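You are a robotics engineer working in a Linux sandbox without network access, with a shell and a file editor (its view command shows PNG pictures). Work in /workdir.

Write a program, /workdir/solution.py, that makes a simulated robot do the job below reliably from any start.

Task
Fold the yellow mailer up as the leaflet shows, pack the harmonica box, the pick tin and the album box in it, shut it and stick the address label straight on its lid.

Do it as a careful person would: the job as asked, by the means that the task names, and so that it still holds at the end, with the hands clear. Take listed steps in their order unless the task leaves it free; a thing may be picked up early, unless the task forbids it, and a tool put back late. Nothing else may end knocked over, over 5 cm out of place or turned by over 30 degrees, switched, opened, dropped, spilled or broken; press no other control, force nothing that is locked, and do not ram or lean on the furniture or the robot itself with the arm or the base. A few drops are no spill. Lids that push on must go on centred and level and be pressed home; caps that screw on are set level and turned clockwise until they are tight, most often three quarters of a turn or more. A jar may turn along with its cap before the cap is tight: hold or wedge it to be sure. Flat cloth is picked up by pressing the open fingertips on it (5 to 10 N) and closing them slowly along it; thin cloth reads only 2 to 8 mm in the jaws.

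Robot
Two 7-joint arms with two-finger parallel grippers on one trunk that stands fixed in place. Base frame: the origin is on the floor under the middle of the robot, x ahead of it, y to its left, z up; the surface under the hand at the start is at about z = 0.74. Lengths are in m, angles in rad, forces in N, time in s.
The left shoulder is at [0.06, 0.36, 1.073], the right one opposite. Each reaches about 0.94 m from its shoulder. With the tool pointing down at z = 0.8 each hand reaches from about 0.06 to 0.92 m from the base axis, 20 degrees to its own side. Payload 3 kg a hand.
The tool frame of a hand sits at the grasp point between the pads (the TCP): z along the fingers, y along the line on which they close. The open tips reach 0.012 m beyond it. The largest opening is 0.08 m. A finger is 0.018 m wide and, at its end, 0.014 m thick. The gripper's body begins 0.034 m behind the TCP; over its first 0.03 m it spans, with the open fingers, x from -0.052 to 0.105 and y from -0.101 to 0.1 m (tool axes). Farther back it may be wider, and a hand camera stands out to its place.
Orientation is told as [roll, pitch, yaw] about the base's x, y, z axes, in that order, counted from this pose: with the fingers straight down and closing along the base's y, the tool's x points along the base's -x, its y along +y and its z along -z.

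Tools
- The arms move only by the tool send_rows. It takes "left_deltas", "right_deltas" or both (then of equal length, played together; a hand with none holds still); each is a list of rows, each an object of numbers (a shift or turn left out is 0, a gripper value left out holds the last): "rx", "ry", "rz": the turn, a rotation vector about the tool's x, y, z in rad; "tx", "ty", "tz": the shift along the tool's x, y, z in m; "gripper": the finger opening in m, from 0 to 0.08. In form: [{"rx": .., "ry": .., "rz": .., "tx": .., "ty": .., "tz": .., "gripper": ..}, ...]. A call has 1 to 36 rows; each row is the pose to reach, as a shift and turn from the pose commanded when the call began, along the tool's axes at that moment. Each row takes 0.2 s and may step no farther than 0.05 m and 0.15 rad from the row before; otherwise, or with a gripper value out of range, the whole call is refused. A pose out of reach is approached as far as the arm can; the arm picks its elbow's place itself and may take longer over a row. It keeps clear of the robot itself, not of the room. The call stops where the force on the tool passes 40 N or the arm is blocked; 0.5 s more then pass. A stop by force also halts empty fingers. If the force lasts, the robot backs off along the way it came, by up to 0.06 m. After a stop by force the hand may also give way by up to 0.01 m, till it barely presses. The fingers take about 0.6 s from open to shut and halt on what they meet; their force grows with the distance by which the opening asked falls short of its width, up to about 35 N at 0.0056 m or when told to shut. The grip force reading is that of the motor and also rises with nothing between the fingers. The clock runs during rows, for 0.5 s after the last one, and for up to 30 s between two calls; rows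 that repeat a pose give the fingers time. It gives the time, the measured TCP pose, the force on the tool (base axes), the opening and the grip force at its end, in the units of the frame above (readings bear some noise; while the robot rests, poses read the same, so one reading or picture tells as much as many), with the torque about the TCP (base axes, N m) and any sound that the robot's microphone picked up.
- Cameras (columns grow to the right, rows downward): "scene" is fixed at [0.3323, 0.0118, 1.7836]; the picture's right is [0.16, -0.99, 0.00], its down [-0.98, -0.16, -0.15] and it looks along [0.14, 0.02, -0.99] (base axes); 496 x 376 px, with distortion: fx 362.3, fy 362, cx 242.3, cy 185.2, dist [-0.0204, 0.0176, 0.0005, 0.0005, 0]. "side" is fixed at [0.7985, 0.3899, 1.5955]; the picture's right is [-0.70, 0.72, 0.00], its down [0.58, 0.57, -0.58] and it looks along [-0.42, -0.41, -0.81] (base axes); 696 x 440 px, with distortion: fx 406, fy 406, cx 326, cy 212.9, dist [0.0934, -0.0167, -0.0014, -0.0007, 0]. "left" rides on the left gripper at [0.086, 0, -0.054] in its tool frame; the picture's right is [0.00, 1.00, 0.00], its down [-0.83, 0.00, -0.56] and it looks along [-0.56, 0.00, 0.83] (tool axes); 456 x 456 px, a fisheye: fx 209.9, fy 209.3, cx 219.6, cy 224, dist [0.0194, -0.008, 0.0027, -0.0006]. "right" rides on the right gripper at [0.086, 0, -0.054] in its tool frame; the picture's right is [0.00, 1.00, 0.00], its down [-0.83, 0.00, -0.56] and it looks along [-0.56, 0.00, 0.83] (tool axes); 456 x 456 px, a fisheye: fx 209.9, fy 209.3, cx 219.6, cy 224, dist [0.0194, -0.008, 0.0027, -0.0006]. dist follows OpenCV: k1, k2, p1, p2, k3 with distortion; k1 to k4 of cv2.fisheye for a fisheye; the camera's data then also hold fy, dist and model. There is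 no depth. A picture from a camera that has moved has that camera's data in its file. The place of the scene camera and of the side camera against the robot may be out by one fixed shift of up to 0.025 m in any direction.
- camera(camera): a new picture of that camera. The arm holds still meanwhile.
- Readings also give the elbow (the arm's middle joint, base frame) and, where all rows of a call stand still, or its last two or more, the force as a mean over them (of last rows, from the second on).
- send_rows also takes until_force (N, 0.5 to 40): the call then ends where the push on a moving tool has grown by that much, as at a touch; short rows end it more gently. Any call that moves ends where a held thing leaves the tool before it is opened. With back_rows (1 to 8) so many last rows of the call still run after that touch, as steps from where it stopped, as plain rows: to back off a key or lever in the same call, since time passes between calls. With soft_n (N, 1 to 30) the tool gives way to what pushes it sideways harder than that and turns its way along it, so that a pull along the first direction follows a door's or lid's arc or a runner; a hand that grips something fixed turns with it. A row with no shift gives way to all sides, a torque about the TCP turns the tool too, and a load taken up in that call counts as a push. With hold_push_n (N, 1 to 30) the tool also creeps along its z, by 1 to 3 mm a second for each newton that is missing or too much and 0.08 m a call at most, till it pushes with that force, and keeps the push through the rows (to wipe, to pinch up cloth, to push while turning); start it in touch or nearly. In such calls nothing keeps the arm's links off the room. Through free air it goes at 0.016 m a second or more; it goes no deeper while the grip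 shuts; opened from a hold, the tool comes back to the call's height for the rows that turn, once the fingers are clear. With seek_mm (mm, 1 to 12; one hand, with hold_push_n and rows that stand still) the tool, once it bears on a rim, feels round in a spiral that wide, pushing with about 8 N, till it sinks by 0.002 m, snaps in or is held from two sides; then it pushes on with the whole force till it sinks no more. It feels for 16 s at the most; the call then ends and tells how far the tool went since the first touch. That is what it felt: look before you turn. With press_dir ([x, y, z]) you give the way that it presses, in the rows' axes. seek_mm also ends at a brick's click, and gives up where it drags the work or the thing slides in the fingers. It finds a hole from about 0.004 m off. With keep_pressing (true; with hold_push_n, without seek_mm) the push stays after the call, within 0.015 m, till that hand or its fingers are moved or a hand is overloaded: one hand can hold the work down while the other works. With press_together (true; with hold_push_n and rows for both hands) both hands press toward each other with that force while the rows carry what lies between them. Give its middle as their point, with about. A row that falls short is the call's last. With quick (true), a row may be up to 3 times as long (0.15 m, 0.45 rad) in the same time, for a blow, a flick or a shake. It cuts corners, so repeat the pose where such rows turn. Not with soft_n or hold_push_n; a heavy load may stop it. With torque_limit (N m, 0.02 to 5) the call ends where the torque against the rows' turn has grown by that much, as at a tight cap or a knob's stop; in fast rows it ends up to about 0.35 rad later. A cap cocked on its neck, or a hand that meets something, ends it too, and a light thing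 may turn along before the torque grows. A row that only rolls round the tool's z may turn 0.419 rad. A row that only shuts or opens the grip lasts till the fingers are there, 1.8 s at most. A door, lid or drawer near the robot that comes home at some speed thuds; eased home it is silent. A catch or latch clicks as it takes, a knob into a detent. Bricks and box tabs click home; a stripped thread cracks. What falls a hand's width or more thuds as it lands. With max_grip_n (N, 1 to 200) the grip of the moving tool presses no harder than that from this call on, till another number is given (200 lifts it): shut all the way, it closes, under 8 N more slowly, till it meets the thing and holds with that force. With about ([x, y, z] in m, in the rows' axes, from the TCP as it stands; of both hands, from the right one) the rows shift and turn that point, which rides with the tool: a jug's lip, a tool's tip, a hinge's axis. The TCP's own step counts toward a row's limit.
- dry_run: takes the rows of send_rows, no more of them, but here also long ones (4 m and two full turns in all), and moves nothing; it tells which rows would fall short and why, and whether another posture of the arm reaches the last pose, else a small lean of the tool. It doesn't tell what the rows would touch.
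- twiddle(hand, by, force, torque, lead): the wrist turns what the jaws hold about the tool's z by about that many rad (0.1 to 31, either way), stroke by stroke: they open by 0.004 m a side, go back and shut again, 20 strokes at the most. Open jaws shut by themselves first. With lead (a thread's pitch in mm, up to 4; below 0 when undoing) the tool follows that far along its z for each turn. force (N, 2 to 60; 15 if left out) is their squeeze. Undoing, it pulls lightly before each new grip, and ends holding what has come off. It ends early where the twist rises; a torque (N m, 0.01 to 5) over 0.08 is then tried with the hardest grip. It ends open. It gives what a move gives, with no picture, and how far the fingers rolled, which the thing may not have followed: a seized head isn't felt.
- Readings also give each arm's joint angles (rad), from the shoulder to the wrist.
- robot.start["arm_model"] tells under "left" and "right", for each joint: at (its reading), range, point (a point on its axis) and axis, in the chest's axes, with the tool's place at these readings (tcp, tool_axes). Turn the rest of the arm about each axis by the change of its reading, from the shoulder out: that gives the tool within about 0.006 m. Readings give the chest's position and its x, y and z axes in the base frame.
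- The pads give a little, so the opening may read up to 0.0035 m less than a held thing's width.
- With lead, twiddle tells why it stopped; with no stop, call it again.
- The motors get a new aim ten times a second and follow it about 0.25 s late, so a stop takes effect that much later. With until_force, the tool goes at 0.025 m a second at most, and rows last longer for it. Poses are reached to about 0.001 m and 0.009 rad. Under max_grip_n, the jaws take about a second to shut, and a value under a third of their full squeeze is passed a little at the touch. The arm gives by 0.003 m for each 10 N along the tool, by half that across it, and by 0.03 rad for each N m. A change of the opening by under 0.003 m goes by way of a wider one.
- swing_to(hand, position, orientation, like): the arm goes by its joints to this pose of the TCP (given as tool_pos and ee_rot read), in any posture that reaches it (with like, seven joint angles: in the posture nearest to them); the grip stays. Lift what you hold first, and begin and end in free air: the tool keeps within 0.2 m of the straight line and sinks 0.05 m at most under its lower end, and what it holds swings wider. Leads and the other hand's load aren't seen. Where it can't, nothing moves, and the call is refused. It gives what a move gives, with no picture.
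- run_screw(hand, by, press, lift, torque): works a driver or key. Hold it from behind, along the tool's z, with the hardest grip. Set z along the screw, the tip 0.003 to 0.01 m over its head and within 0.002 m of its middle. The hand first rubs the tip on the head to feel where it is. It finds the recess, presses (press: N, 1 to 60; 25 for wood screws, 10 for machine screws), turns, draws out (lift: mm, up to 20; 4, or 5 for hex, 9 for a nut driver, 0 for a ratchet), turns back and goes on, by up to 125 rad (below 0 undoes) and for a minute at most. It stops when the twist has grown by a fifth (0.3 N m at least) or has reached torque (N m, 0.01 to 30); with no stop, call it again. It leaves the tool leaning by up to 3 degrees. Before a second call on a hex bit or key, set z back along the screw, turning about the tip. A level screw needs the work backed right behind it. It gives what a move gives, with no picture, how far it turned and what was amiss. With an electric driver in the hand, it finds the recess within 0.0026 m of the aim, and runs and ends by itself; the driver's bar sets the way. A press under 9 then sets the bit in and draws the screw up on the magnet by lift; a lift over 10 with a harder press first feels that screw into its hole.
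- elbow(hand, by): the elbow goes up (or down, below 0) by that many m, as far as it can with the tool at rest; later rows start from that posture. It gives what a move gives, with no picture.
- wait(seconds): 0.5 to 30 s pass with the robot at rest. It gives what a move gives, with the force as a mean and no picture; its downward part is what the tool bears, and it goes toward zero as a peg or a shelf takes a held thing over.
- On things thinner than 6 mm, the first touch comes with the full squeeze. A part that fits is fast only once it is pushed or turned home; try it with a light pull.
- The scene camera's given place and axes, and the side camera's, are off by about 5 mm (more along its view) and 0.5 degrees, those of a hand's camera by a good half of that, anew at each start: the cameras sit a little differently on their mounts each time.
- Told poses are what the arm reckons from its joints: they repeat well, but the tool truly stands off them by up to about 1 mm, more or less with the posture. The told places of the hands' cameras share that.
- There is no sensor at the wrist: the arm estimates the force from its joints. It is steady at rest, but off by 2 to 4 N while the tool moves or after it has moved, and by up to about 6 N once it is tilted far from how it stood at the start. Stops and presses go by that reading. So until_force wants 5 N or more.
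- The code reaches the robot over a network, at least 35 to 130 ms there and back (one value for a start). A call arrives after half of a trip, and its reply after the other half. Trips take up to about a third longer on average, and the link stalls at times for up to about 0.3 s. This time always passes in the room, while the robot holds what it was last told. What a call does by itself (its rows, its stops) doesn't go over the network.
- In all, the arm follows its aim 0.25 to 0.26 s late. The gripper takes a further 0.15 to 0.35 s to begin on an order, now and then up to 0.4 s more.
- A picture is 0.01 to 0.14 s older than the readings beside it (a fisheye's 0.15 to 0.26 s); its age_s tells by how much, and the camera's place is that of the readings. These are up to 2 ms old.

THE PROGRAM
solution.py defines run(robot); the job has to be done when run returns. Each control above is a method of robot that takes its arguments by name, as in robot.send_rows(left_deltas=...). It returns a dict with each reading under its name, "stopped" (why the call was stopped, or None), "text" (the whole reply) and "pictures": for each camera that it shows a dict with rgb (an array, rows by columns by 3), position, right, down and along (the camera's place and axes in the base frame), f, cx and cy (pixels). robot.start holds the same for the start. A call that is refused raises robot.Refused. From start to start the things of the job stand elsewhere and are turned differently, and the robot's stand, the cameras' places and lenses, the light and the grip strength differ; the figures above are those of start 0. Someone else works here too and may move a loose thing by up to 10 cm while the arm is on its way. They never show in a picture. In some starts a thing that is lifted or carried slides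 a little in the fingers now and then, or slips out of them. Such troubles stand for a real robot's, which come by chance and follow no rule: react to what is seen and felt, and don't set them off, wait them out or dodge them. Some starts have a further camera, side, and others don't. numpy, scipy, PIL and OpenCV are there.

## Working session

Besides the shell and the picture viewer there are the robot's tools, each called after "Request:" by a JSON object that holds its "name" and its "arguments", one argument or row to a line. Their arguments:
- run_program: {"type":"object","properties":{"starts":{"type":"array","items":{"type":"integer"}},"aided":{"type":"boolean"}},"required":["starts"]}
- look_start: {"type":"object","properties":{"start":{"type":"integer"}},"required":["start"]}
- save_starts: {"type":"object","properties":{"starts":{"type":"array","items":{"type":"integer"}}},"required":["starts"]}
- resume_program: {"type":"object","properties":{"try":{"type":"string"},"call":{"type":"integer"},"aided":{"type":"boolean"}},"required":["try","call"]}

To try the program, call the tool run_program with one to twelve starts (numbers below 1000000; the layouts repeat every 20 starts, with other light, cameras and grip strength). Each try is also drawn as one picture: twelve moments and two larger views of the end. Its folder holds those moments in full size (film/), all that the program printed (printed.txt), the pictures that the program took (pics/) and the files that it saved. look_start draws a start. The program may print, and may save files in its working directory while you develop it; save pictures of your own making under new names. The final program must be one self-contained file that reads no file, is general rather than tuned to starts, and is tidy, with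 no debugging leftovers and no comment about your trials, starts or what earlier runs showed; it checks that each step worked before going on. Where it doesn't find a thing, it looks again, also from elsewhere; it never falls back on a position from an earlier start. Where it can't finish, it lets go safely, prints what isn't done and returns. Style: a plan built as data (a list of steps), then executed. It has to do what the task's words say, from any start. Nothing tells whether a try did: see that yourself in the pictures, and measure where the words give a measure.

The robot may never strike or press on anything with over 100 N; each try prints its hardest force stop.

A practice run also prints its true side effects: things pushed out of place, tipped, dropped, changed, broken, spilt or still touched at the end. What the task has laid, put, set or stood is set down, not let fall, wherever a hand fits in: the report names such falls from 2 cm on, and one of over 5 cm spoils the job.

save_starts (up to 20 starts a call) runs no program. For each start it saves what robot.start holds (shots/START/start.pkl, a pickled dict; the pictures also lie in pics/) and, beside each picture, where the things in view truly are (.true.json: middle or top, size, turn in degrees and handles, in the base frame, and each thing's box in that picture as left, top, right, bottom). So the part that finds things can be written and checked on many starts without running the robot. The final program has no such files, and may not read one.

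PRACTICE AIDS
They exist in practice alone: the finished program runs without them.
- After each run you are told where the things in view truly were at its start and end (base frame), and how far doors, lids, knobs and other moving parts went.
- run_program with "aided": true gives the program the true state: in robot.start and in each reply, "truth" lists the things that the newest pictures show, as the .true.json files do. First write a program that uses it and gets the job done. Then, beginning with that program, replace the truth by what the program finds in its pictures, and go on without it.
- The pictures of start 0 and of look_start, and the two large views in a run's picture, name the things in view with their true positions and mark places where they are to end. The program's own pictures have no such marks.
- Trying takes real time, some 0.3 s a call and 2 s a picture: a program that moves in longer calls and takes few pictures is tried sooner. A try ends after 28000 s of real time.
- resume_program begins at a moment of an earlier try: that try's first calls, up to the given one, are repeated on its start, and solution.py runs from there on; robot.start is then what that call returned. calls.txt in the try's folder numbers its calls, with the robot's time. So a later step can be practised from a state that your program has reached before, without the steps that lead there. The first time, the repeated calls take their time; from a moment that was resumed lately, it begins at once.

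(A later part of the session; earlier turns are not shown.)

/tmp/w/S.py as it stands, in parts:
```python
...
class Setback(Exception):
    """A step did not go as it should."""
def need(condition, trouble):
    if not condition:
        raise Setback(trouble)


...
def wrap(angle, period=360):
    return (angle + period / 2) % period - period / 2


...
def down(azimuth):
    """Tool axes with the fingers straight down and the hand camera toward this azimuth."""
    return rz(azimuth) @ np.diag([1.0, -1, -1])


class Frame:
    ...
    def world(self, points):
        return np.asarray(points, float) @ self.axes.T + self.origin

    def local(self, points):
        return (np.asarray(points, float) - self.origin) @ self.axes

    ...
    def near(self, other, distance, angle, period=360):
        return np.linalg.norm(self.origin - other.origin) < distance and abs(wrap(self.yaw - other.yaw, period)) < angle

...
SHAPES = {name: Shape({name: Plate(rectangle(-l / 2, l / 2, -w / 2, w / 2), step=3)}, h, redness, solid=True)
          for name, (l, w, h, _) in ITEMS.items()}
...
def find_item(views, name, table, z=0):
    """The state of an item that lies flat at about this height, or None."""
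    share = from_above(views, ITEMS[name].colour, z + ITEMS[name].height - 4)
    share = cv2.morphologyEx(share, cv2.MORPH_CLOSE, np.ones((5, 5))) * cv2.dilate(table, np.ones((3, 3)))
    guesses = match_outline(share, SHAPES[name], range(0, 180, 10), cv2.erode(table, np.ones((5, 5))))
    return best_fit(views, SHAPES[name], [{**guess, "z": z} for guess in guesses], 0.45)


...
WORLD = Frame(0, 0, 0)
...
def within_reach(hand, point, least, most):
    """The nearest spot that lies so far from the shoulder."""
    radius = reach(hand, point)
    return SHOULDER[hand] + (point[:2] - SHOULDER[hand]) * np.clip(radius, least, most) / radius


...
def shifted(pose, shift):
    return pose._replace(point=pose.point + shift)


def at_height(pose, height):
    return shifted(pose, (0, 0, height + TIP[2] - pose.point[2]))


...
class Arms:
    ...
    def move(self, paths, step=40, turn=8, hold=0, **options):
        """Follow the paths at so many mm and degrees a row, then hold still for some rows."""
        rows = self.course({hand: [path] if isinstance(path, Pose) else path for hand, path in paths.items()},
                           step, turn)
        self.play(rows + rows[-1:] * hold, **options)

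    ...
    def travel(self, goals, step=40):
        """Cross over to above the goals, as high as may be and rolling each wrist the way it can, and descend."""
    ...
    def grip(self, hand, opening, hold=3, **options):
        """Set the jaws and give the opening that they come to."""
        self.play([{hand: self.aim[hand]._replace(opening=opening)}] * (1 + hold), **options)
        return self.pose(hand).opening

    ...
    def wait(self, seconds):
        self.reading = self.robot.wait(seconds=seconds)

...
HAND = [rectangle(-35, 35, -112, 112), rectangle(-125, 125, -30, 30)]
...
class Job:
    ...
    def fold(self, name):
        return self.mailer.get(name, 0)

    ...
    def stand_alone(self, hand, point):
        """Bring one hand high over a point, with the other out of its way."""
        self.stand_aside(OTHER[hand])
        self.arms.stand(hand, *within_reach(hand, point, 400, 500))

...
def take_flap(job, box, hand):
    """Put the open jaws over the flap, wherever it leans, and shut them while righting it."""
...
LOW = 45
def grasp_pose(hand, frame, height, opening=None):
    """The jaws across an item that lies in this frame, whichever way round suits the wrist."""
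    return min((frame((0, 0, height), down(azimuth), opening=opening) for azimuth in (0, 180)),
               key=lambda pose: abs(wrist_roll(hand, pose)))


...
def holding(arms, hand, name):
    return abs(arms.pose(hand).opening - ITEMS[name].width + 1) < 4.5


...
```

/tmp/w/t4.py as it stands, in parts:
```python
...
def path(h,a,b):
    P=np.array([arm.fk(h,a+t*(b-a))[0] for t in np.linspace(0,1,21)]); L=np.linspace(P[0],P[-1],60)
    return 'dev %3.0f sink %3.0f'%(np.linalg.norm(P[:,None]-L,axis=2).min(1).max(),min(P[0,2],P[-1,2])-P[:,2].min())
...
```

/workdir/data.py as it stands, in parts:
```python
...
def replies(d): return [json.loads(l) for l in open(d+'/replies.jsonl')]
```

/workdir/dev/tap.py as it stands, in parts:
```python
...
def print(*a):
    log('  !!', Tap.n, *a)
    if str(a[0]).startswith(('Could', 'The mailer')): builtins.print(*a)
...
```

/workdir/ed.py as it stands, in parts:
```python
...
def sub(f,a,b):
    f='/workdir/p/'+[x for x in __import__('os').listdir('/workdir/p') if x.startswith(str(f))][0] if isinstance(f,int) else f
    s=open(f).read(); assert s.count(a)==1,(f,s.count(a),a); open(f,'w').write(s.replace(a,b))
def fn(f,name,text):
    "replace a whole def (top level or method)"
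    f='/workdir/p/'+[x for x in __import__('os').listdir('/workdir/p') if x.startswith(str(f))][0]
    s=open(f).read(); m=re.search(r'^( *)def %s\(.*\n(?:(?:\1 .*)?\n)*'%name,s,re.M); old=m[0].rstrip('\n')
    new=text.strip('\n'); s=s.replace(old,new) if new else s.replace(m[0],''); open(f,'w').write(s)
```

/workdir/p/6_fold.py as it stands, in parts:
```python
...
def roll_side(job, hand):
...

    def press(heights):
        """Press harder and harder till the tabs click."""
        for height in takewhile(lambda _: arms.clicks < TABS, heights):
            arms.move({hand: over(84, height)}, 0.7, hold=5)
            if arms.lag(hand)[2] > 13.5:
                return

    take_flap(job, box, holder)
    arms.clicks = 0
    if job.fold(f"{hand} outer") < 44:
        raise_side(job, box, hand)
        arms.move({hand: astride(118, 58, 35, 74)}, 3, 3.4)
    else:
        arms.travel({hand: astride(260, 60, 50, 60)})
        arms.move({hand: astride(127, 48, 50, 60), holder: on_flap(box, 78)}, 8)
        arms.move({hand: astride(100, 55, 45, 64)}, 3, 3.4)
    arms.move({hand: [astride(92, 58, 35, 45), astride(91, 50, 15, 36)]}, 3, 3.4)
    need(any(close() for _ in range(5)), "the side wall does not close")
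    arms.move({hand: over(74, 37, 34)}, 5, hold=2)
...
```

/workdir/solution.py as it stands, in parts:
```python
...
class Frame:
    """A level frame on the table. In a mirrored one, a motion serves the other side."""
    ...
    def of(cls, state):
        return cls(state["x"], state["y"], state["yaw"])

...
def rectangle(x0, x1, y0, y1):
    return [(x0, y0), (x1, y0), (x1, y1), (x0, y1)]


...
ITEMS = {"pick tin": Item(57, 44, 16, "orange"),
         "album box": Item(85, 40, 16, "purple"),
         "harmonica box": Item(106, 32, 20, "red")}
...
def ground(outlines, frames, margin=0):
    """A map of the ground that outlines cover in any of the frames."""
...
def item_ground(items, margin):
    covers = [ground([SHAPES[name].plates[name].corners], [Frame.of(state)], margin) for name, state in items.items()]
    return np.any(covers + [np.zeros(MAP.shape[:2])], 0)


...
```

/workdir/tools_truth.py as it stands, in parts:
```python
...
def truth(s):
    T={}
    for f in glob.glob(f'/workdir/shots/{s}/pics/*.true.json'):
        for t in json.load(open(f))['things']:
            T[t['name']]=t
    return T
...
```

```bash
cd /workdir && cat p/2_see.py; cat mk.sh build.sh; cat ed.py; ls
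```

```text
# ---------------------------------------------------------------- seeing

CELL = 4
MAP_CORNER = np.array([40.0, -720.0])
MAP = np.stack(np.mgrid[:240, :360], -1) * CELL + MAP_CORNER


class View:
    """A picture of a hand camera. Its mount is a small shift and turn that corrects the told place."""

    def __init__(self, hand, picture, tool, mount):
        self.hand, self.lens = hand, picture
        self.told_eye = 1000 * np.array(picture["position"]) - TABLE
        self.told_axes = np.array([picture[key] for key in ("right", "down", "along")]).T
        self.set_mount(mount)
        self.rgb = cv2.GaussianBlur(np.asarray(picture["rgb"], np.float32), (0, 0), 0.8)
        self.valid = self.unhidden(tool)
        self.colours = self.classify()
        self.cuts = cv2.morphologyEx(200 * (self.rgb[..., 2] + 3) / (self.rgb[..., 1] + 12), cv2.MORPH_TOPHAT, np.ones((5, 5)))
        self.card = (1.3 * self.colours["yellow"] - 0.7 * self.colours["table"] - 0.3 * self.valid)[::2, ::2]

    def set_mount(self, mount):
        self.eye = self.told_eye + self.told_axes @ mount[:3]
        self.axes = self.told_axes @ Rotation.from_rotvec(np.radians(mount[3:])).as_matrix()

    def spread(self, angle):
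        return angle * np.polyval([*self.lens["dist"][::-1], 1], angle ** 2)

    def unhidden(self, tool):
        """The pixels inside the lens's circle that the camera's own hand leaves free."""
        rows, columns = np.indices(self.rgb.shape[:2])
        x, y = (columns - self.lens["cx"]) / self.lens["f"], (rows - self.lens["cy"]) / self.lens["fy"]
        radius, angles = np.hypot(x, y) + 1e-9, np.linspace(0, 1.7, 50)
        angle = np.interp(radius, self.spread(angles), angles)
        rays = np.dstack([x, y, radius / np.tan(angle)]) @ self.axes.T @ tool.axes
        eye = (self.eye - tool.point) @ tool.axes
        free = radius * self.lens["f"] < 0.49 * len(rows)
        for plane in (21, 10, 0, -10):
            hits = eye + rays * (plane - eye[0]) / np.minimum(rays[..., :1], -1e-6)
            out, depth = np.abs(hits[..., 1]) - tool.opening / 2, hits[..., 2]
            finger = (depth < 15) & (out > -3) & (out < np.clip(13 - 0.9 * depth, 18, 36))
            free &= (depth > -30) if plane > 10 else ~finger
        return free

    def classify(self):
        """Masks of the colours, told apart by hue after the cast seen on the table is taken out."""
        red, green, blue = np.moveaxis(np.log(cv2.GaussianBlur(self.rgb, (0, 0), 0.8) + 4), -1, 0)
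        a, b = red - green, green - blue
        plain = self.valid & (np.abs(a) < 0.14) & (np.abs(b - 0.25) < 0.25)
        plain = plain if plain.any() else self.valid
        a -= np.clip(np.median(a[plain]), -0.07, 0.07)
        b -= np.clip(np.median(b[plain]) - 0.2, -0.1, 0.1)
        light = blue - np.median(blue[plain])
        masks = {"yellow": (b > 0.8) & (a > 0.1) & (a < 0.25 + 0.16 * b),
                 "orange": (b > 0.5) & (a > 0.3 + 0.16 * b) & (a < 0.3 + 0.5 * b),
                 "red": (a > 0.27 + 0.7 * b) & (b > 0.1 - 0.5 * a) & (b > -0.12),
                 "purple": (a > 0.12) & (b < np.maximum(0.06 - 0.5 * a, -0.15)),
                 "table": (a > -0.13) & (a < 0.02 + 0.3 * b) & (np.abs(b - 0.37) < 0.33) & (np.abs(light + 0.1) < 0.7),
                 "white": np.clip(3 * light - 0.3, 0, 1) * (np.abs(a - 0.12) < 0.13) * (np.abs(b - 0.25) < 0.25),
                 "dark": np.clip(-2 * light, 0, 1) * (np.abs(a) < 0.2) * (b > -0.15)}
        return {name: mask * self.valid for name, mask in masks.items()}

    def project(self, points):
        x, y, z = np.moveaxis((points - self.eye) @ self.axes, -1, 0)
        radius = np.hypot(x, y) + 1e-9
        scale = self.spread(np.minimum(np.arctan2(radius, z), 1.7)) / radius
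        return np.stack([self.lens["cx"] + self.lens["f"] * x * scale,
                         self.lens["cy"] + self.lens["fy"] * y * scale], -1)

    @staticmethod
    def sample(image, pixels):
        return cv2.remap(np.asarray(image, np.float32), np.float32(pixels), None, cv2.INTER_LINEAR)

    def fill(self, outlines, shrink=1):
        mask = np.zeros(self.rgb[::shrink, ::shrink, 0].shape, np.uint8)
        for outline in outlines:
            pixels = np.round(self.project(outline) * 16 / shrink).astype(np.int32)
            cv2.fillPoly(mask, [pixels], 1, shift=4)
        return mask > 0


def from_above(views, colour, height):
    """A map of the share of the views that see this colour on a level plane."""
    points = np.dstack([MAP, np.full(MAP.shape[:2], height)])
    seen, coloured = 0, 0
    for view in views:
        pixels = view.project(points)
        seen += view.sample(view.valid, pixels)
        coloured += view.sample(view.colours[colour], pixels)
    return coloured / np.maximum(seen, 1)


def stencil(outlines, yaw, radius):
    """Outlines turned by yaw and drawn to the map's scale about its middle cell."""
    cells = int(radius / CELL)
    image = np.zeros((2 * cells + 1,) * 2, np.uint8)
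    for outline in outlines:
        corners = np.array(outline, float)[:, :2] @ rz(yaw)[:2, :2].T / CELL + cells
        cv2.fillPoly(image, [np.round(corners[:, ::-1] * 16).astype(np.int32)], 1, shift=4)
    return image.astype(np.float32)


def correlate(image, kernel):
    return cv2.filter2D(image.astype(np.float32), -1, kernel, borderType=cv2.BORDER_CONSTANT)


def match_outline(share, shape, yaws, allowed=1, count=3):
    """The few distinct places where a flat shape best covers a colour that ends around it."""
    outlines = [plate.corners for plate in shape.plates.values()]
    radius = np.linalg.norm(np.vstack(outlines), axis=1).max() + 30
    scores, found = [], []
    for yaw in yaws:
        inside = stencil(outlines, yaw, radius)
        around = cv2.dilate(inside, np.ones((9, 9))) - inside
        scores.append(correlate(share, inside / inside.sum() - around / around.sum()) * allowed)
    scores = np.array(scores)
    while len(found) < count and scores.max() > 0.2:
        turn, row, column = np.unravel_index(scores.argmax(), scores.shape)
        x, y = MAP[row, column]
        found.append({"x": x, "y": y, "yaw": float(yaws[turn])})
        scores[:, np.linalg.norm(MAP - (x, y), axis=2) < 11] = 0
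    return found


Match = namedtuple("Match", "view index offset normal pixel strength")


def match_edges(view, shape, state, reach):
    """Look up to reach pixels across each visible edge for where the colour ends or the card's cut shows."""
    shows, offset, across, cut = shape.edges(state, view.eye)
    points = np.vstack(shape.rims(state)) + offset
    pixel = view.project(points)
    normal = view.project(points + np.cross(points - view.eye, across) * 1e-3) - pixel
    normal = normal[:, ::-1] * (1, -1) / (np.linalg.norm(normal, axis=1, keepdims=True) + 1e-9)
    shifts = np.arange(-reach - 1.5, reach + 1.6, 0.5)
    line = pixel[:, None] + shifts[:, None] * normal[:, None]
    index = np.flatnonzero(shows & (view.sample(view.valid, line).min(1) > 0.99))
    profile = shape.tint(view.sample(view.rgb, line))
    drop = np.where(cut[:, None], view.sample(view.cuts, line)[:, 2:-2], profile[:, :-4] - profile[:, 4:])[index]
    shifts = shifts[3:-3]
    peaks = np.where((drop[:, 1:-1] >= drop[:, :-2]) & (drop[:, 1:-1] > drop[:, 2:]), drop[:, 1:-1], 0)
    best = (peaks * np.exp(-0.5 * (shifts / reach) ** 2)).argmax(1)
    rows = np.arange(len(index))
    before, at, after = (drop[rows, best + k] for k in range(3))
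    shift = shifts[best] + np.clip(0.25 * (after - before) / np.maximum(2 * at - before - after, 1e-3), -0.5, 0.5)
    strength = np.clip((peaks[rows, best] - 4) / 6, 0, 1)
    return Match(view, index, offset[index], normal[index], pixel[index] + shift[:, None] * normal[index], strength)


def misses(match, rim):
    return ((match.view.project(rim[match.index] + match.offset) - match.pixel) * match.normal).sum(1)


def fit(views, shape, state, spread, reaches=(8, 4, 2.5), mounts=None):
    """Adjust the state's entries named in spread, and the mounts if given, till the edges agree."""
    names = list(spread)
    scale = np.r_[list(spread.values()), [3, 3, 3, 0.4, 0.4, 0.4] * len(mounts or ())]
    start = np.array([state.get(name, 0) for name in names])

    def apply(steps):
        values = steps * scale
        if mounts:
            mounts.update(zip(list(mounts), values[len(names):].reshape(-1, 6)))
            for view in views:
                view.set_mount(mounts[view.hand])
        return {**state, **dict(zip(names, start + values[:len(names)]))}

    def errors(steps, matches, softness):
        rim = np.vstack(shape.rims(apply(steps)))
        error = np.concatenate([misses(match, rim) for match in matches]) / softness
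        weight = np.concatenate([match.strength for match in matches]) * softness
        return np.r_[weight * np.sign(error) * np.sqrt(np.log1p(error ** 2)), steps]

    steps = np.zeros(len(scale))
    for reach in reaches:
        current = apply(steps)
        matches = [match_edges(view, shape, current, reach) for view in views]
        steps = least_squares(errors, steps, args=(matches, reach / 4), method="lm", ftol=1e-4).x
    return apply(steps)


def borne_out(views, shape, state):
    """For each point of the visible edges, how clearly the pictures show an edge there."""
    rim = np.vstack(shape.rims(state))
    matches = [match_edges(view, shape, state, 2.5) for view in views]
    return np.concatenate([match.strength * (np.abs(misses(match, rim)) < 1.5) for match in matches])


def support(views, shape, state):
    found = borne_out(views, shape, state)
    return found.sum() / (len(found) + 4)


def find_table(views):
    """A map of the table top: the hull of the largest patch of its colour."""
    patches = cv2.morphologyEx(np.uint8(from_above(views, "table", 0) > 0.6), cv2.MORPH_OPEN, np.ones((7, 7)))
    joined = patches | cv2.dilate(np.uint8(from_above(views, "yellow", 0) > 0.5), np.ones((5, 5)))
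    _, labels, stats, _ = cv2.connectedComponentsWithStats(joined)
    need(len(stats) > 1, "the table is not in sight")
    cells = np.argwhere((labels == 1 + stats[1:, cv2.CC_STAT_AREA].argmax()) & (patches > 0))
    return cv2.fillConvexPoly(np.zeros_like(patches), cv2.convexHull(np.int32(cells[:, ::-1])), 1)


def best_fit(views, shape, guesses, least=0.55):
    """The guess that the pictures bear out best once it is fitted, or None."""
    states = [fit(views, shape, guess, {"x": 15, "y": 15, "yaw": 10}) for guess in guesses]
    shares = [support(views, shape, state) for state in states]
    return states[np.argmax(shares)] if max(shares, default=0) > least else None


def find_blank(views, mounts):
    """The state of the mailer while it lies flat, or None. Its outline also trues up the cameras' mounts."""
    for guess in match_outline(from_above(views, "yellow", 3), MAILER, range(0, 360, 6)):
        state = fit(views, MAILER, guess, {"x": 20, "y": 20, "yaw": 10}, (8, 4, 2.5, 2.5), mounts)
        if support(views, MAILER, state) > 0.75:
            return state
    return None


def card_covered(views, state):
    rims = MAILER.rims(state)
    return sum(view.card[view.fill(rims, 2)].sum() for view in views)


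def agreement(views, state):
    return card_covered(views, state) + 6 * (borne_out(views, MAILER, state) - 0.5).sum()


def shift_onto_card(views, state):
    """Slide and turn the mailer's outline, in ever finer steps, to where it covers the card best."""
    for size in (48, 24, 12, 6, 3):
        while True:
            moves = [{**state, name: state[name] + sign * size * scale}
                     for name, scale in (("x", 1), ("y", 1), ("yaw", 0.4)) for sign in (1, -1)]
            best = max([state] + moves, key=partial(card_covered, views))
            if best is state:
                break
            state = best
    return state


def sweep_folds(views, state, names, score):
    """Set each of these folds to the angle that scores best, near ones preferred."""
    for name in names:
        angles = sorted(np.r_[state.get(name, 0), -72:145:5], key=lambda angle: abs(angle - state.get(name, 0)))
        scores = [score(views, {**state, name: angle}) - rank for rank, angle in enumerate(angles)]
        state = {**state, name: angles[np.argmax(scores)]}
    return state


def track_mailer(views, guesses, loose, soft):
    """The mailer's state near one of the guesses, or None. Loose folds may be anywhere, soft ones a little off."""
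    spread = {"x": 15, "y": 15, "yaw": 8, **dict.fromkeys(soft, 3), **dict.fromkeys(loose, 8)}
    states = []
    for guess in guesses:
        state = sweep_folds(views, shift_onto_card(views, guess), loose, card_covered)
        state = fit(views, MAILER, shift_onto_card(views, state), spread)
        states.append(fit(views, MAILER, sweep_folds(views, state, loose, agreement), spread, (4, 2.5)))
        if support(views, MAILER, states[-1]) > 0.85:
            return states[-1]
    best = max(states, key=partial(agreement, views))
    return best if support(views, MAILER, best) > 0.7 else None


def find_item(views, name, table, z=0):
    """The state of an item that lies flat at about this height, or None."""
    share = from_above(views, ITEMS[name].colour, z + ITEMS[name].height - 4)
    share = cv2.morphologyEx(share, cv2.MORPH_CLOSE, np.ones((5, 5))) * cv2.dilate(table, np.ones((3, 3)))
    guesses = match_outline(share, SHAPES[name], range(0, 180, 10), cv2.erode(table, np.ones((5, 5))))
    return best_fit(views, SHAPES[name], [{**guess, "z": z} for guess in guesses], 0.45)


def find_label(views):
    """The label's state on its dark feeder, which juts it out toward the robot, or None."""
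    white, dark = (from_above(views, colour, FEEDER_TOP) for colour in ("white", "dark"))
    white = cv2.morphologyEx(white, cv2.MORPH_CLOSE, np.ones((5, 5)))
    guesses = match_outline(white, LABEL, range(-180, 0, 8), cv2.blur(dark, (33, 33)) > 0.12, 5)
    return best_fit(views, LABEL, [{**guess, "z": FEEDER_TOP} for guess in guesses], 0.65)

#!/bin/bash
# mk.sh 'python settings' [state file to resume from]
cd /workdir; cat p/[0-9]_*.py dev/tap.py > solution.py
if [ -n "$2" ]; then f=$(ls $2); b=$(basename "$f" .pkl); echo "RESUME='$(base64 -w0 "$f")'; FIRST=\"$(echo $b | cut -d_ -f3-)\"" >> solution.py; echo $f; fi
echo "$1" >> solution.py; python3 -m py_compile solution.py
#!/bin/bash
# build.sh [extra files] : p/*.py (+ extra) -> solution.py
cd /workdir; cat p/[0-9]_*.py "$@" > solution.py
import re
def sub(f,a,b):
    f='/workdir/p/'+[x for x in __import__('os').listdir('/workdir/p') if x.startswith(str(f))][0] if isinstance(f,int) else f
    s=open(f).read(); assert s.count(a)==1,(f,s.count(a),a); open(f,'w').write(s.replace(a,b))
def fn(f,name,text):
    "replace a whole def (top level or method)"
    f='/workdir/p/'+[x for x in __import__('os').listdir('/workdir/p') if x.startswith(str(f))][0]
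    s=open(f).read(); m=re.search(r'^( *)def %s\(.*\n(?:(?:\1 .*)?\n)*'%name,s,re.M); old=m[0].rstrip('\n')
    new=text.strip('\n'); s=s.replace(old,new) if new else s.replace(m[0],''); open(f,'w').write(s)
__pycache__
arm.py
bak_035
bak_040
barm.py
build.sh
camt.py
data.py
dev
ed.py
ev.py
fa.py
fw.py
go.sh
jq.py
kc.py
kin.py
last.sh
lg.sh
mg.py
mk.sh
mont.py
p
pics
pk.py
rd.py
runs
shots
sim.py
sm.py
solution.py
src
start0
sw.py
tl.py
tools_truth.py
v
vis.py
```

```bash
cd /workdir && cat dev/tap.py | head -120; ls shots | head -50; cat tools_truth.py | head -60
```

```text
# ================================================================ development hooks
import json, pickle, builtins, time, traceback, base64, zlib
USE_TRUTH, RESUME, STOP_AFTER, FIRST = False, None, None, None
_log = open('log.txt', 'w')
np.set_printoptions(precision=1, suppress=True, linewidth=200)
def log(*a): builtins.print(*a, file=_log, flush=True)
def print(*a):
    log('  !!', Tap.n, *a)
    if str(a[0]).startswith(('Could', 'The mailer')): builtins.print(*a)
def short(n): return ''.join(w[0] for w in n.split()) if ' ' in n else n
NAMES = {'front wall': 'front', 'back wall': 'back', 'lid': 'lid', 'tuck flap': 'flap'}
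for _s in HANDS:
    NAMES.update({f'{_s} outer wall': f'{_s} outer', f'{_s} wall top': f'{_s} top', f'{_s} inner wall': f'{_s} inner',
                  f'{_s} front ear': f'{_s} front ear', f'{_s} back ear': f'{_s} back ear', f'{_s} lid wing': f'{_s} wing'})
class Tap:
    n, T, pics = 0, {}, 0
    def __init__(s, robot): s.r, s.start, s.Refused = robot, robot.start, robot.Refused; Tap.T.update({t['name']: t for t in robot.start.get('truth', [])})
    def __getattr__(s, name):
        def call(**k):
            fr = [f for f in traceback.extract_stack()[:-1] if f.name not in ('play', 'move', 'travel', 'grip', 'pinch_card', 'wait', 'swing', 'stand', '<listcomp>')][-1]
            Tap.n += 1
            r = getattr(s.r, name)(**k)
            Tap.T.update({t['name']: t for t in r.get('truth', [])})
            d = {a: v for a, v in r.items() if a not in ('pictures', 'text', 'arm_model')}
            heard = re.search(r'heard: (.*)', r['text'])
            d.update(n=Tap.n, call=name, at=f'{fr.name}:{fr.lineno}', heard=heard and heard[1], text=r['text'][:600] if 'out of reach' in r['text'] else '', shown=list(r.get('pictures') or ()))
            open('replies.jsonl', 'a').write(json.dumps(d, default=str) + '\n')
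            F = [np.linalg.norm(r.get(h + '_ft_force', 0)) for h in HANDS]
            far = [l[:150] for l in r['text'].split('\n') if 'out of reach' in l]
            if r['stopped'] or heard or max(F) > 30 or far:
                log('   ', Tap.n, d['at'], 'F %d %d' % tuple(F), (r['stopped'] or '')[:110], heard[1] if heard else '', far[:1] or '')
            return r
        return call
def true_mailer():
    m = Tap.T.get('yellow mailer')
    if m:
        return dict(x=m['centre'][0] * 1000, y=m['centre'][1] * 1000, yaw=m['yaw'],
                    **{v: Tap.T['yellow mailer ' + k]['now'] for k, v in NAMES.items() if 'yellow mailer ' + k in Tap.T})
_look, _shown = Job.look, {}
def look(job, hoped):
    before, place, t0, n0 = job.mailer, job.carried_to, time.process_time(), Tap.n
    rec = dict(before=before, hoped=hoped, soft=sorted(job.soft), mounts={h: list(m) for h, m in job.mounts.items()}, n0=n0, place=place and (place.x, place.y, place.yaw))
    if USE_TRUTH:
        search = job.search
        job.search = lambda spot, find: find(job.watch(*spot[:2]))
    try:
        _look(job, hoped); found = job.mailer
    except Setback:
        found = None
        if not USE_TRUTH: raise 
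    finally:
        job.__dict__.pop('search', None)
        t = true_mailer(); rec.update(true=t, n=Tap.n, found=job.mailer)
        open('looks.jsonl', 'a').write(json.dumps(rec, default=float) + '\n')
    s = t or found
    text = ' '.join('%s=%d' % (short(k), round(v)) for k, v in s.items() if abs(v - _shown.get(k, 0)) > 2.5); _shown.update({k: v for k, v in s.items() if abs(v - _shown.get(k, 0)) > 2.5})
    err = 'LOST' if not found else 'sup %.2f ' % support(job.views, MAILER, found) + (' '.join('%s%+.0f' % (short(k), wrap(found.get(k, 0) - v)) for k, v in t.items() if abs(wrap(found.get(k, 0) - v)) > (1.5 if k in ('x', 'y', 'yaw') else 4)) if t else '')
    log('  look', Tap.n, text, '|', err)
    if USE_TRUTH:
        job.mailer, job.carried_to = t, None; job.soft.update(hoped)
Job.look = look
_carry_out, _init, _run = carry_out, Job.__init__, run
def pack_state(job):
    d = {k: v for k, v in job.__dict__.items() if k not in ('arms', 'views')}
    d['stations'] = {k: (f.x, f.y, f.yaw) for k, f in job.stations.items()}
    return zlib.compress(pickle.dumps(d))
def carry_out(job, step):
    act = step.act
    def logged(job):
        log('==', Tap.n, step.name[:40], 't=%d' % job.arms.reading['time_s']); act(job)
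    if step.needs and not job.carried_to: open('state_%d_%s.pkl' % (Tap.n, step.name.replace(' ', '_')), 'wb').write(pack_state(job))
    _carry_out(job, step._replace(act=logged))
    if step.act is survey:
        log('  stations', {k: (int(f.x), int(f.y), f.yaw) for k, f in job.stations.items()}, 'label', [round(job.label[k]) for k in ('x', 'y', 'yaw')])
    if STOP_AFTER and step.name.startswith(STOP_AFTER): raise SystemError
def init(job, robot):
    _init(job, robot)
    if RESUME:
        job.__dict__.update(pickle.loads(zlib.decompress(base64.b64decode(RESUME))))
        job.stations = {k: Frame(*v) for k, v in job.stations.items()}
        job.arms.table_corner = MAP[job.table > 0].min(0)
        job.look({})
Job.__init__ = init
def run(robot):
    if FIRST: del PLAN[:[s.name.replace(' ', '_') for s in PLAN].index(FIRST)]
    try: _run(Tap(robot))
    except SystemError: pass
    except Exception: log(traceback.format_exc()); builtins.print('CRASH')
    log('end', Tap.n, 'cpu %d' % time.process_time())
0
1
10
11
12
13
14
15
16
17
18
19
2
3
4
5
6
7
8
9
import json,glob,pickle
def truth(s):
    T={}
    for f in glob.glob(f'/workdir/shots/{s}/pics/*.true.json'):
        for t in json.load(open(f))['things']:
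            T[t['name']]=t
    return T
def start(s): return pickle.load(open(f'/workdir/shots/{s}/start.pkl','rb'))
```

```bash
cd /workdir && cat > /tmp/gap.py <<'E'
import sys; sys.path.insert(0,'/workdir')
import solution as S, numpy as np
from tools_truth import truth
for s in range(20):
    T=truth(s); it={}
    for n in S.ITEMS:
        t=T.get(n)
        if t: it[n]=dict(x=t['centre'][0]*1000,y=t['centre'][1]*1000,yaw=t['yaw'])
    out=[]
    for n in it:
        others=S.item_ground({k:v for k,v in it.items() if k!=n},0)
        g=next((g for g in range(0,80) if (S.ground([S.rectangle(-9,9,-S.ITEMS[n].width/2-g,S.ITEMS[n].width/2+g)],[S.Frame.of(it[n])])&others).any()),99)
        out.append(g)
    print(s,out,{k[:3]:[round(x) for x in v.values()] for k,v in it.items()}, [round(1000*x) for x in T['harmonica box']['size']] if 'harmonica box' in T else '')
E
python3 /tmp/gap.py
```

```text
0 [99, 99, 99] {'pic': [629, -180, 91], 'alb': [439, -325, 93], 'har': [305, -247, 3]} [106, 32, 20]
1 [99, 99, 99] {'pic': [546, -204, -79], 'alb': [712, -227, 42], 'har': [386, -168, -25]} [106, 32, 20]
2 [99, 99, 99] {'pic': [615, -410, -127], 'alb': [470, -348, 33], 'har': [348, -404, 33]} [106, 32, 20]
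3 [99, 99, 99] {'pic': [701, -116, -154], 'alb': [653, -228, 143], 'har': [535, -255, -48]} [106, 32, 20]
4 [99, 45, 39] {'pic': [270, -259, -56], 'alb': [363, -315, 69], 'har': [450, -306, -100]} [106, 32, 20]
5 [99, 99, 99] {'pic': [604, -207, -173], 'alb': [703, -240, -152], 'har': [501, -264, -2]} [106, 32, 20]
6 [99, 99, 37] {'pic': [328, -285, -117], 'alb': [627, -249, -71], 'har': [613, -150, 16]} [106, 32, 20]
7 [99, 99, 99] {'pic': [346, -234, 135], 'alb': [612, -252, 78], 'har': [500, -288, -164]} [106, 32, 20]
8 [99, 99, 74] {'pic': [498, -278, -19], 'alb': [676, -143, 86], 'har': [384, -247, 91]} [106, 32, 20]
9 [42, 22, 24] {'pic': [459, -188, -125], 'alb': [380, -203, -91], 'har': [318, -183, 88]} [106, 32, 20]
10 [99, 99, 99] {'pic': [741, -255, 37], 'alb': [708, -463, -13], 'har': [560, -349, 170]} [106, 32, 20]
11 [99, 99, 99] {'pic': [581, -326, -7], 'alb': [683, -221, -171], 'har': [440, -340, -53]} [106, 32, 20]
12 [99, 99, 99] {'pic': [373, -245, -75], 'alb': [607, -138, 108], 'har': [280, -198, 88]} [106, 32, 20]
13 [75, 78, 99] {'pic': [587, -252, 121], 'alb': [699, -215, 92], 'har': [377, -292, 28]} [106, 32, 20]
14 [99, 99, 99] {'pic': [763, -146, -1], 'alb': [612, -251, 49], 'har': [431, -228, -3]} [106, 32, 20]
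15 [99, 99, 99] {'pic': [359, -203, 179], 'alb': [643, -247, -13], 'har': [515, -247, 14]} [106, 32, 20]
16 [99, 99, 99] {'pic': [651, -257, -10], 'alb': [572, -180, -75], 'har': [434, -235, 177]} [106, 32, 20]
17 [99, 99, 99] {'pic': [285, -248, 53], 'alb': [563, -213, 16], 'har': [428, -271, -15]} [106, 32, 20]
18 [99, 99, 99] {'pic': [579, -152, -101], 'alb': [706, -223, 113], 'har': [321, -216, 88]} [106, 32, 20]
19 [58, 99, 99] {'pic': [480, -298, -98], 'alb': [603, -323, -30], 'har': [302, -297, 80]} [106, 32, 20]
```

```bash
cd /workdir && cat > /tmp/e.py <<'E'
from ed import *
sub(6,'''    take_flap(job, box, holder)
    arms.clicks = 0
    if job.fold(f"{hand} outer") < 44:
''','''    take_flap(job, box, holder)
    if job.fold(f"{hand} outer") < 44:
        arms.clicks = 0
''')
fn(7,'pick_up','''
def way_out(job, name, view):
    """How far an item has to go along its length for the fingers to fit between it and the others."""
    place, (length, width) = Frame.of(job.items[name]), ITEMS[name][:2]
    rims = [SHAPES[other].rims(find_item([view], other, job.table) or job.items[other])[0]
            for other in ITEMS.keys() - job.stowed - {name}]
    x, y, _ = place.local(np.vstack(rims + [np.empty((0, 3))])).T
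    tall = job.obstacles | ground([rectangle(-90, 90, -60, 190)] * len(job.latched), [job.box])

    def trouble(shift):
        behind = -np.sign(shift) * (length / 2 + 14)
        start, goal = (Frame(*place.world((along, 0, 0))[:2], place.yaw) for along in (behind, shift))
        return (np.any(item_ground({name: vars(goal)}, 0) > job.table) and shift != 0,
                np.any((np.abs(x - behind) < 12) & (np.abs(y) < 18)),
                np.any((np.abs(x - shift) < (20 if shift else 11)) & (np.abs(y) < width / 2 + 22)),
                abs(shift) + bool(shift) * (ground(HAND, [start]) & tall).sum())

    return min(range(-100, 101, 10), key=trouble)


def push_along(job, name, hand, shift):
    """Push an item along its length with the shut fingertips."""
    place = Frame.of(job.items[name])

    def behind(along, gap, height):
        spot = place.world((along - np.sign(shift) * (ITEMS[name].length / 2 + 9 + gap), 0, 0))
        return WORLD(spot + (0, 0, height), grasp_pose(hand, place, 0).axes, opening=0)

    job.arms.travel({hand: behind(0, 5, LOW)}, 20)
    job.arms.move({hand: behind(0, 5, 6)}, 5, until_force=12)
    job.items[name] = {**job.items[name], **dict(zip("xy", place.world((shift, 0, 0))))}
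    job.arms.move({hand: [behind(shift, 0, 6), behind(shift, 5, 6), behind(shift, 5, LOW)]}, 6)


def pick_up(job, name, hand, depth):
    """Look at an item from close above, push it free if need be, grip it so deep and lift it over its like."""
    arms, item = job.arms, ITEMS[name]
    job.stand_alone(hand, Frame.of(job.items[name]).origin)
    for _ in range(4):
        place = Frame.of(job.items[name])
        outward = within_reach(hand, place.origin, 320, 760) - place.origin[:2]
        arms.travel({hand: shifted(grasp_pose(hand, place, 85, 75), (*outward, 0))})
        arms.wait(0.5)
        view = job.view(hand)
        found = find_item([view], name, job.table)
        need(found, f"the {name} is not where it was")
        job.items[name] = found
        if Frame.of(found).near(place, 15, 15, period=180):
            shift = way_out(job, name, view)
            if not shift:
                break
            push_along(job, name, hand, shift)
    else:
        raise Setback(f"the {name} does not come to lie free")
    azimuth = np.degrees(np.arctan2(*arms.aim[hand].axes[1::-1, 0]))
    place = Frame(found["x"], found["y"], azimuth + wrap(found["yaw"] - azimuth, 180))
    arms.move({hand: place((0, 0, item.height + 14), down(0), opening=item.width + 14)}, 20, hold=1)
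    arms.move({hand: place((0, 0, item.height - depth), down(0))}, 5, until_force=12)
    arms.grip(hand, 0)
    need(holding(arms, hand, name), f"the {name} is not in the jaws")
    arms.move({hand: shifted(at_height(arms.aim[hand], LOW), (*(outward / 4), 0))}, 12)
''')
E
PYTHONPATH=/workdir python3 /tmp/e.py; ls runs/040_start509/*.pkl; head -40 runs/040_start509/log.txt; grep -n "" runs/040_start509/calls.txt | sed -n 20,50p | cut -c1-140
```

```text
runs/040_start509/state_30_raise_the_front_wall.pkl
== 1 find the things t=1
  look 30 x=471 y=91 yaw=-97 | sup 0.97 
  stations {'walls': (452, -4, 180), 'sides': (480, -68, -90), 'lid': (468, -40, 180)} label [639, 313, -70]
== 30 make room t=51
    41 clear_the_way:1390 F 2 2 stopped in row 3 (right hand): the held thing left the tool; the commanded pose is now the measured one  
  !! 41 make room: stopped in row 3 (right hand): the held thing left the tool; the commanded pose is now the measured one
  look 49  | sup 0.97 
== 49 make room t=80
    57 pick_up:1356 F 1 2 stopped in row 5 (right hand): the force on the tool changed by as much as was asked; the commanded pose now l  
  !! 57 make room: stopped in row 5 (right hand): the force on the tool changed by as much as was asked; the commanded pose now lies on the row's line, as far along as the tool got
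  look 65  | sup 0.97 
== 65 make room t=108
    73 pick_up:1356 F 0 0 stopped in row 6 (right hand): the force on the tool changed by as much as was asked; the commanded pose now l  
  !! 73 make room: stopped in row 6 (right hand): the force on the tool changed by as much as was asked; the commanded pose now lies on the row's line, as far along as the tool got
  look 81  | sup 0.97 
== 81 make room t=135
    89 pick_up:1356 F 1 2 stopped in row 5 (right hand): the force on the tool changed by as much as was asked; the commanded pose now l  
  !! 89 make room: stopped in row 5 (right hand): the force on the tool changed by as much as was asked; the commanded pose now lies on the row's line, as far along as the tool got
  look 97  | sup 0.97 
== 97 make room t=164
    105 pick_up:1356 F 2 2 stopped in row 6 (right hand): the force on the tool changed by as much as was asked; the commanded pose now l  
  !! 105 make room: stopped in row 6 (right hand): the force on the tool changed by as much as was asked; the commanded pose now lies on the row's line, as far along as the tool got
  look 113  | sup 0.97 
== 113 make room t=192
    121 pick_up:1356 F 0 2 stopped in row 6 (right hand): the force on the tool changed by as much as was asked; the commanded pose now l  
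  !! 121 make room: stopped in row 6 (right hand): the force on the tool changed by as much as was asked; the commanded pose now lies on the row's line, as far along as the tool got
  look 129  | sup 0.97 
== 129 make room t=217
    137 pick_up:1356 F 1 1 stopped in row 5 (right hand): the force on the tool changed by as much as was asked; the commanded pose now l  
  !! 137 make room: stopped in row 5 (right hand): the force on the tool changed by as much as was asked; the commanded pose now lies on the row's line, as far along as the tool got
  look 145  | sup 0.97 
== 145 make room t=244
    153 pick_up:1356 F 2 1 stopped in row 5 (right hand): the force on the tool changed by as much as was asked; the commanded pose now l  
  !! 153 make room: stopped in row 5 (right hand): the force on the tool changed by as much as was asked; the commanded pose now lies on the row's line, as far along as the tool got
  look 161  | sup 0.97 
  !! 161 Could not raise the front wall: 8 tries to make room failed
  !! 161 Not done: raise the front wall; crease the back wall; raise the back wall; square the front wall; fold in the left ears; fold in the right ears; roll the left side wall; roll the right side wall; fold in the left wing; fold in the right wing; crease the lid and its flap; pack the pick tin; pack the album box; pack the harmonica box; raise the lid; shut the lid; lay the label on the lid; press the label down
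end 161 cpu 12
20:20 34.1 s camera
21:21 35.6 s send_rows
22:22 39.6 s swing_to
23:23 41.5 s swing_to
24:24 45.3 s swing_to
25:25 46.6 s swing_to
26:26 48.4 s swing_to
27:27 50.1 s swing_to
28:28 51.2 s send_rows
29:29 51.3 s camera
30:30 51.4 s camera
31:31 53.5 s swing_to
32:32 55.3 s swing_to
33:33 56.5 s swing_to
34:34 60.8 s send_rows
35:35 61.9 s wait
36:36 62.0 s camera
37:37 63.6 s send_rows
38:38 65.4 s send_rows
39:39 67.3 s send_rows
40:40 68.7 s send_rows
41:41 69.7 s send_rows
42:42 71.5 s send_rows
43:43 73.5 s send_rows
44:44 76.2 s swing_to
45:45 78.1 s swing_to
46:46 79.5 s swing_to
47:47 80.5 s send_rows
48:48 80.6 s camera
49:49 80.8 s camera
50:50 82.9 s swing_to
```

```bash
cd /workdir && ./mk.sh 'USE_TRUTH=False;STOP_AFTER="make room"' runs/040_start509/state_30_raise_the_front_wall.pkl
```

```text
runs/040_start509/state_30_raise_the_front_wall.pkl
```

Request:
{"name": "resume_program", "arguments": {
  "try": "040_start509",
  "call": 49,
  "aided": true
}}

```text
start 509: the program ran to its end; ended at 192 s after 59 calls; force stops 0; side effects: none; picture: runs/041_start509/film.png
truly, at the start (base frame, m): yellow mailer middle [0.471, 0.091, 0.742], turned -97.0 degrees; harmonica box middle [0.318, -0.183, 0.75], turned 88.0 degrees; yellow mailer inside top [0.475, 0.09, 0.743], turned -97.0 degrees; pick tin middle [0.459, -0.188, 0.748], turned -125.0 degrees; album box middle [0.38, -0.203, 0.748], turned -91.0 degrees; address label middle [0.638, 0.313, 0.815], turned -70.0 degrees; yellow mailer left outer wall middle [0.487, 0.214, 0.742], turned to 0.0 degrees (shut 90.0, open 0.0); yellow mailer left wall top middle [0.492, 0.252, 0.742], turned to -0.0 degrees (shut 90.0, open 0.0); yellow mailer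 left inner wall middle [0.497, 0.29, 0.742], turned to -0.0 degrees (shut 90.0, open 0.0); yellow mailer left front ear middle [0.395, 0.211, 0.742], turned to -0.0 degrees (shut 90.0, open 0.0); yellow mailer left back ear middle [0.575, 0.188, 0.742], turned to -0.0 degrees (shut 90.0, open 0.0); yellow mailer front wall middle [0.38, 0.102, 0.742], turned to -0.0 degrees (shut 90.0, open 0.0); label feeder middle [0.674, 0.327, 0.777], turned -70.0 degrees; yellow mailer back wall middle [0.563, 0.079, 0.742], turned to -0.0 degrees (shut 90.0, open 0.0); yellow mailer right lid wing middle [0.639, -0.035, 0.742], turned to -0.0 degrees (shut 90.0, open 0.0); yellow mailer left lid wing middle [0.665, 0.17, 0.742], turned to -0.0 degrees (shut 90.0, open 0.0)
truly, at the end (base frame, m): yellow mailer middle [0.471, 0.091, 0.742], turned -97.0 degrees; harmonica box middle [0.293, 0.164, 0.75], turned 60.0 degrees; yellow mailer inside top [0.475, 0.09, 0.743], turned -97.0 degrees; pick tin middle [0.305, 0.324, 0.748], turned -15.0 degrees; album box middle [0.336, 0.26, 0.748], turned -120.0 degrees; address label middle [0.638, 0.313, 0.815], turned -70.0 degrees; yellow mailer right inner wall middle [0.446, -0.109, 0.742], turned to -0.0 degrees (shut 90.0, open 0.0); yellow mailer right wall top middle [0.451, -0.071, 0.742], turned to -0.0 degrees (shut 90.0, open 0.0); yellow mailer left wall top middle [0.492, 0.252, 0.742], turned to -0.0 degrees (shut 90.0, open 0.0); yellow mailer left inner wall middle [0.497, 0.29, 0.742], turned to -0.0 degrees (shut 90.0, open 0.0); yellow mailer right outer wall middle [0.456, -0.032, 0.742], turned to 0.0 degrees (shut 90.0, open 0.0); yellow mailer left outer wall middle [0.487, 0.214, 0.742], turned to 0.0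 degrees (shut 90.0, open 0.0); yellow mailer left front ear middle [0.395, 0.211, 0.742], turned to -0.0 degrees (shut 90.0, open 0.0); yellow mailer right back ear middle [0.547, -0.03, 0.742], turned to -0.0 degrees (shut 90.0, open 0.0); yellow mailer right front ear middle [0.368, -0.007, 0.742], turned to -0.0 degrees (shut 90.0, open 0.0); yellow mailer left back ear middle [0.575, 0.188, 0.742], turned to -0.0 degrees (shut 90.0, open 0.0)
truly, parts that move: yellow mailer left outer wall turns from 90 (shut) to 0 (open) degrees: 0 at the start, 0 to 0 on the way, 0 at the end; yellow mailer left wall top turns from 90 (shut) to 0 (open) degrees: -0 at the start, -0 to -0 on the way, -0 at the end; yellow mailer left inner wall turns from 90 (shut) to 0 (open) degrees: -0 at the start, -0 to -0 on the way, -0 at the end; yellow mailer left front ear turns from 90 (shut) to 0 (open) degrees: -0 at the start, -0 to -0 on the way, -0 at the end; yellow mailer left back ear turns from 90 (shut) to 0 (open) degrees: -0 at the start, -0 to -0 on the way, -0 at the end; yellow mailer front wall turns from 90 (shut) to 0 (open) degrees: -0 at the start, -0 to -0 on the way, -0 at the end; yellow mailer back wall turns from 90 (shut) to 0 (open) degrees: -0 at the start, -0 to -0 on the way, -0 at the end; yellow mailer right lid wing turns from 90 (shut) to 0 (open) degrees: -0 at the start, -0 to -0 on the way, -0 at the end
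```

```bash
cd /workdir && cat runs/041_start509/log.txt; python3 - <<'E'
import json
for l in open('/workdir/runs/041_start509/replies.jsonl'):
    d=json.loads(l)
    T={t['name']:t for t in d.get('truth',[])}
    s=' '.join('%s(%d,%d,%d)'%(n[:3],T[n]['centre'][0]*1000,T[n]['centre'][1]*1000,T[n]['yaw']) for n in ('harmonica box','album box','pick tin') if n in T)
    if d['n']<45: print(d['n'],d['at'],d['call'],s)
E
```

```text
  look 6 x=471 y=91 yaw=-97 | sup 0.97 
== 6 make room t=84
  look 59  | sup 0.97 
end 59 cpu 5
1 __init__:574 wait har(326,-182,88) alb(380,-203,-91) pic(459,-188,-125)
2 watch:850 swing_to har(326,-182,88) alb(380,-203,-91) pic(459,-188,-125)
3 watch:850 swing_to har(326,-182,88) alb(380,-203,-91) pic(459,-188,-125)
4 watch:851 send_rows har(326,-182,88) alb(380,-203,-91) pic(459,-188,-125)
5 view:834 camera har(326,-182,88) alb(380,-203,-91) pic(459,-188,-125)
6 view:834 camera har(326,-182,88) alb(380,-203,-91) pic(459,-188,-125)
7 stand_aside:838 swing_to har(326,-182,88) alb(380,-203,-91) pic(459,-188,-125)
8 stand_aside:838 swing_to har(326,-182,88) alb(380,-203,-91) pic(459,-188,-125)
9 stand_alone:843 swing_to har(326,-182,88) alb(380,-203,-91) pic(459,-188,-125)
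10 pick_up:1379 send_rows har(326,-182,88) alb(380,-203,-91) pic(459,-188,-125)
11 pick_up:1380 wait har(326,-182,88) alb(380,-203,-91) pic(459,-188,-125)
12 view:834 camera har(326,-182,88) alb(380,-203,-91) pic(459,-188,-125)
13 push_along:1366 send_rows har(326,-182,88) alb(380,-203,-91) pic(459,-188,-125)
14 push_along:1367 send_rows har(326,-182,88) alb(380,-203,-91) pic(459,-188,-125)
15 push_along:1369 send_rows har(327,-135,89) alb(380,-203,-91) pic(459,-188,-125)
16 pick_up:1379 send_rows har(327,-135,89) alb(380,-203,-91) pic(459,-188,-125)
17 pick_up:1380 wait har(327,-135,89) alb(380,-203,-91) pic(459,-188,-125)
18 view:834 camera har(327,-135,89) alb(380,-203,-91) pic(459,-188,-125)
19 pick_up:1394 send_rows har(327,-135,89) alb(380,-203,-91) pic(459,-188,-125)
20 pick_up:1395 send_rows har(327,-135,89) alb(380,-203,-91) pic(459,-188,-125)
21 pick_up:1396 send_rows har(327,-135,89) alb(380,-203,-91) pic(459,-188,-125)
22 pick_up:1398 send_rows har(327,-134,89) alb(380,-203,-91) pic(459,-188,-125)
23 clear_the_way:1429 send_rows har(293,164,60) alb(380,-203,-91) pic(459,-188,-125)
24 clear_the_way:1431 send_rows har(293,164,60) alb(380,-203,-91) pic(459,-188,-125)
25 set_down:678 send_rows har(293,164,60) alb(380,-203,-91) pic(459,-188,-125)
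26 clear_the_way:1433 send_rows har(293,164,60) alb(380,-203,-91) pic(459,-188,-125)
27 rise:660 send_rows har(293,164,60) alb(380,-203,-91) pic(459,-188,-125)
28 stand_alone:843 swing_to har(293,164,60) alb(380,-203,-91) pic(459,-188,-125)
29 pick_up:1379 send_rows har(293,164,60) alb(380,-203,-91) pic(459,-188,-125)
30 pick_up:1380 wait har(293,164,60) alb(380,-203,-91) pic(459,-188,-125)
31 view:834 camera har(293,164,60) alb(380,-203,-91) pic(459,-188,-125)
32 pick_up:1394 send_rows har(293,164,60) alb(380,-203,-91) pic(459,-188,-125)
33 pick_up:1395 send_rows har(293,164,60) alb(380,-203,-91) pic(459,-188,-125)
34 pick_up:1396 send_rows har(293,164,60) alb(380,-203,-91) pic(459,-188,-125)
35 pick_up:1398 send_rows har(293,164,60) alb(379,-204,-91) pic(459,-188,-125)
36 clear_the_way:1429 send_rows har(293,164,60) alb(337,260,-120) pic(459,-188,-125)
37 clear_the_way:1431 send_rows har(293,164,60) alb(336,260,-120) pic(459,-188,-125)
38 set_down:678 send_rows har(293,164,60) alb(336,260,-120) pic(459,-188,-125)
39 clear_the_way:1433 send_rows har(293,164,60) alb(336,260,-120) pic(459,-188,-125)
40 rise:660 send_rows har(293,164,60) alb(336,260,-120) pic(459,-188,-125)
41 stand_alone:843 swing_to har(293,164,60) alb(336,260,-120) pic(459,-188,-125)
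42 pick_up:1379 send_rows har(293,164,60) alb(336,260,-120) pic(459,-188,-125)
43 pick_up:1380 wait har(293,164,60) alb(336,260,-120) pic(459,-188,-125)
44 view:834 camera har(293,164,60) alb(336,260,-120) pic(459,-188,-125)
```

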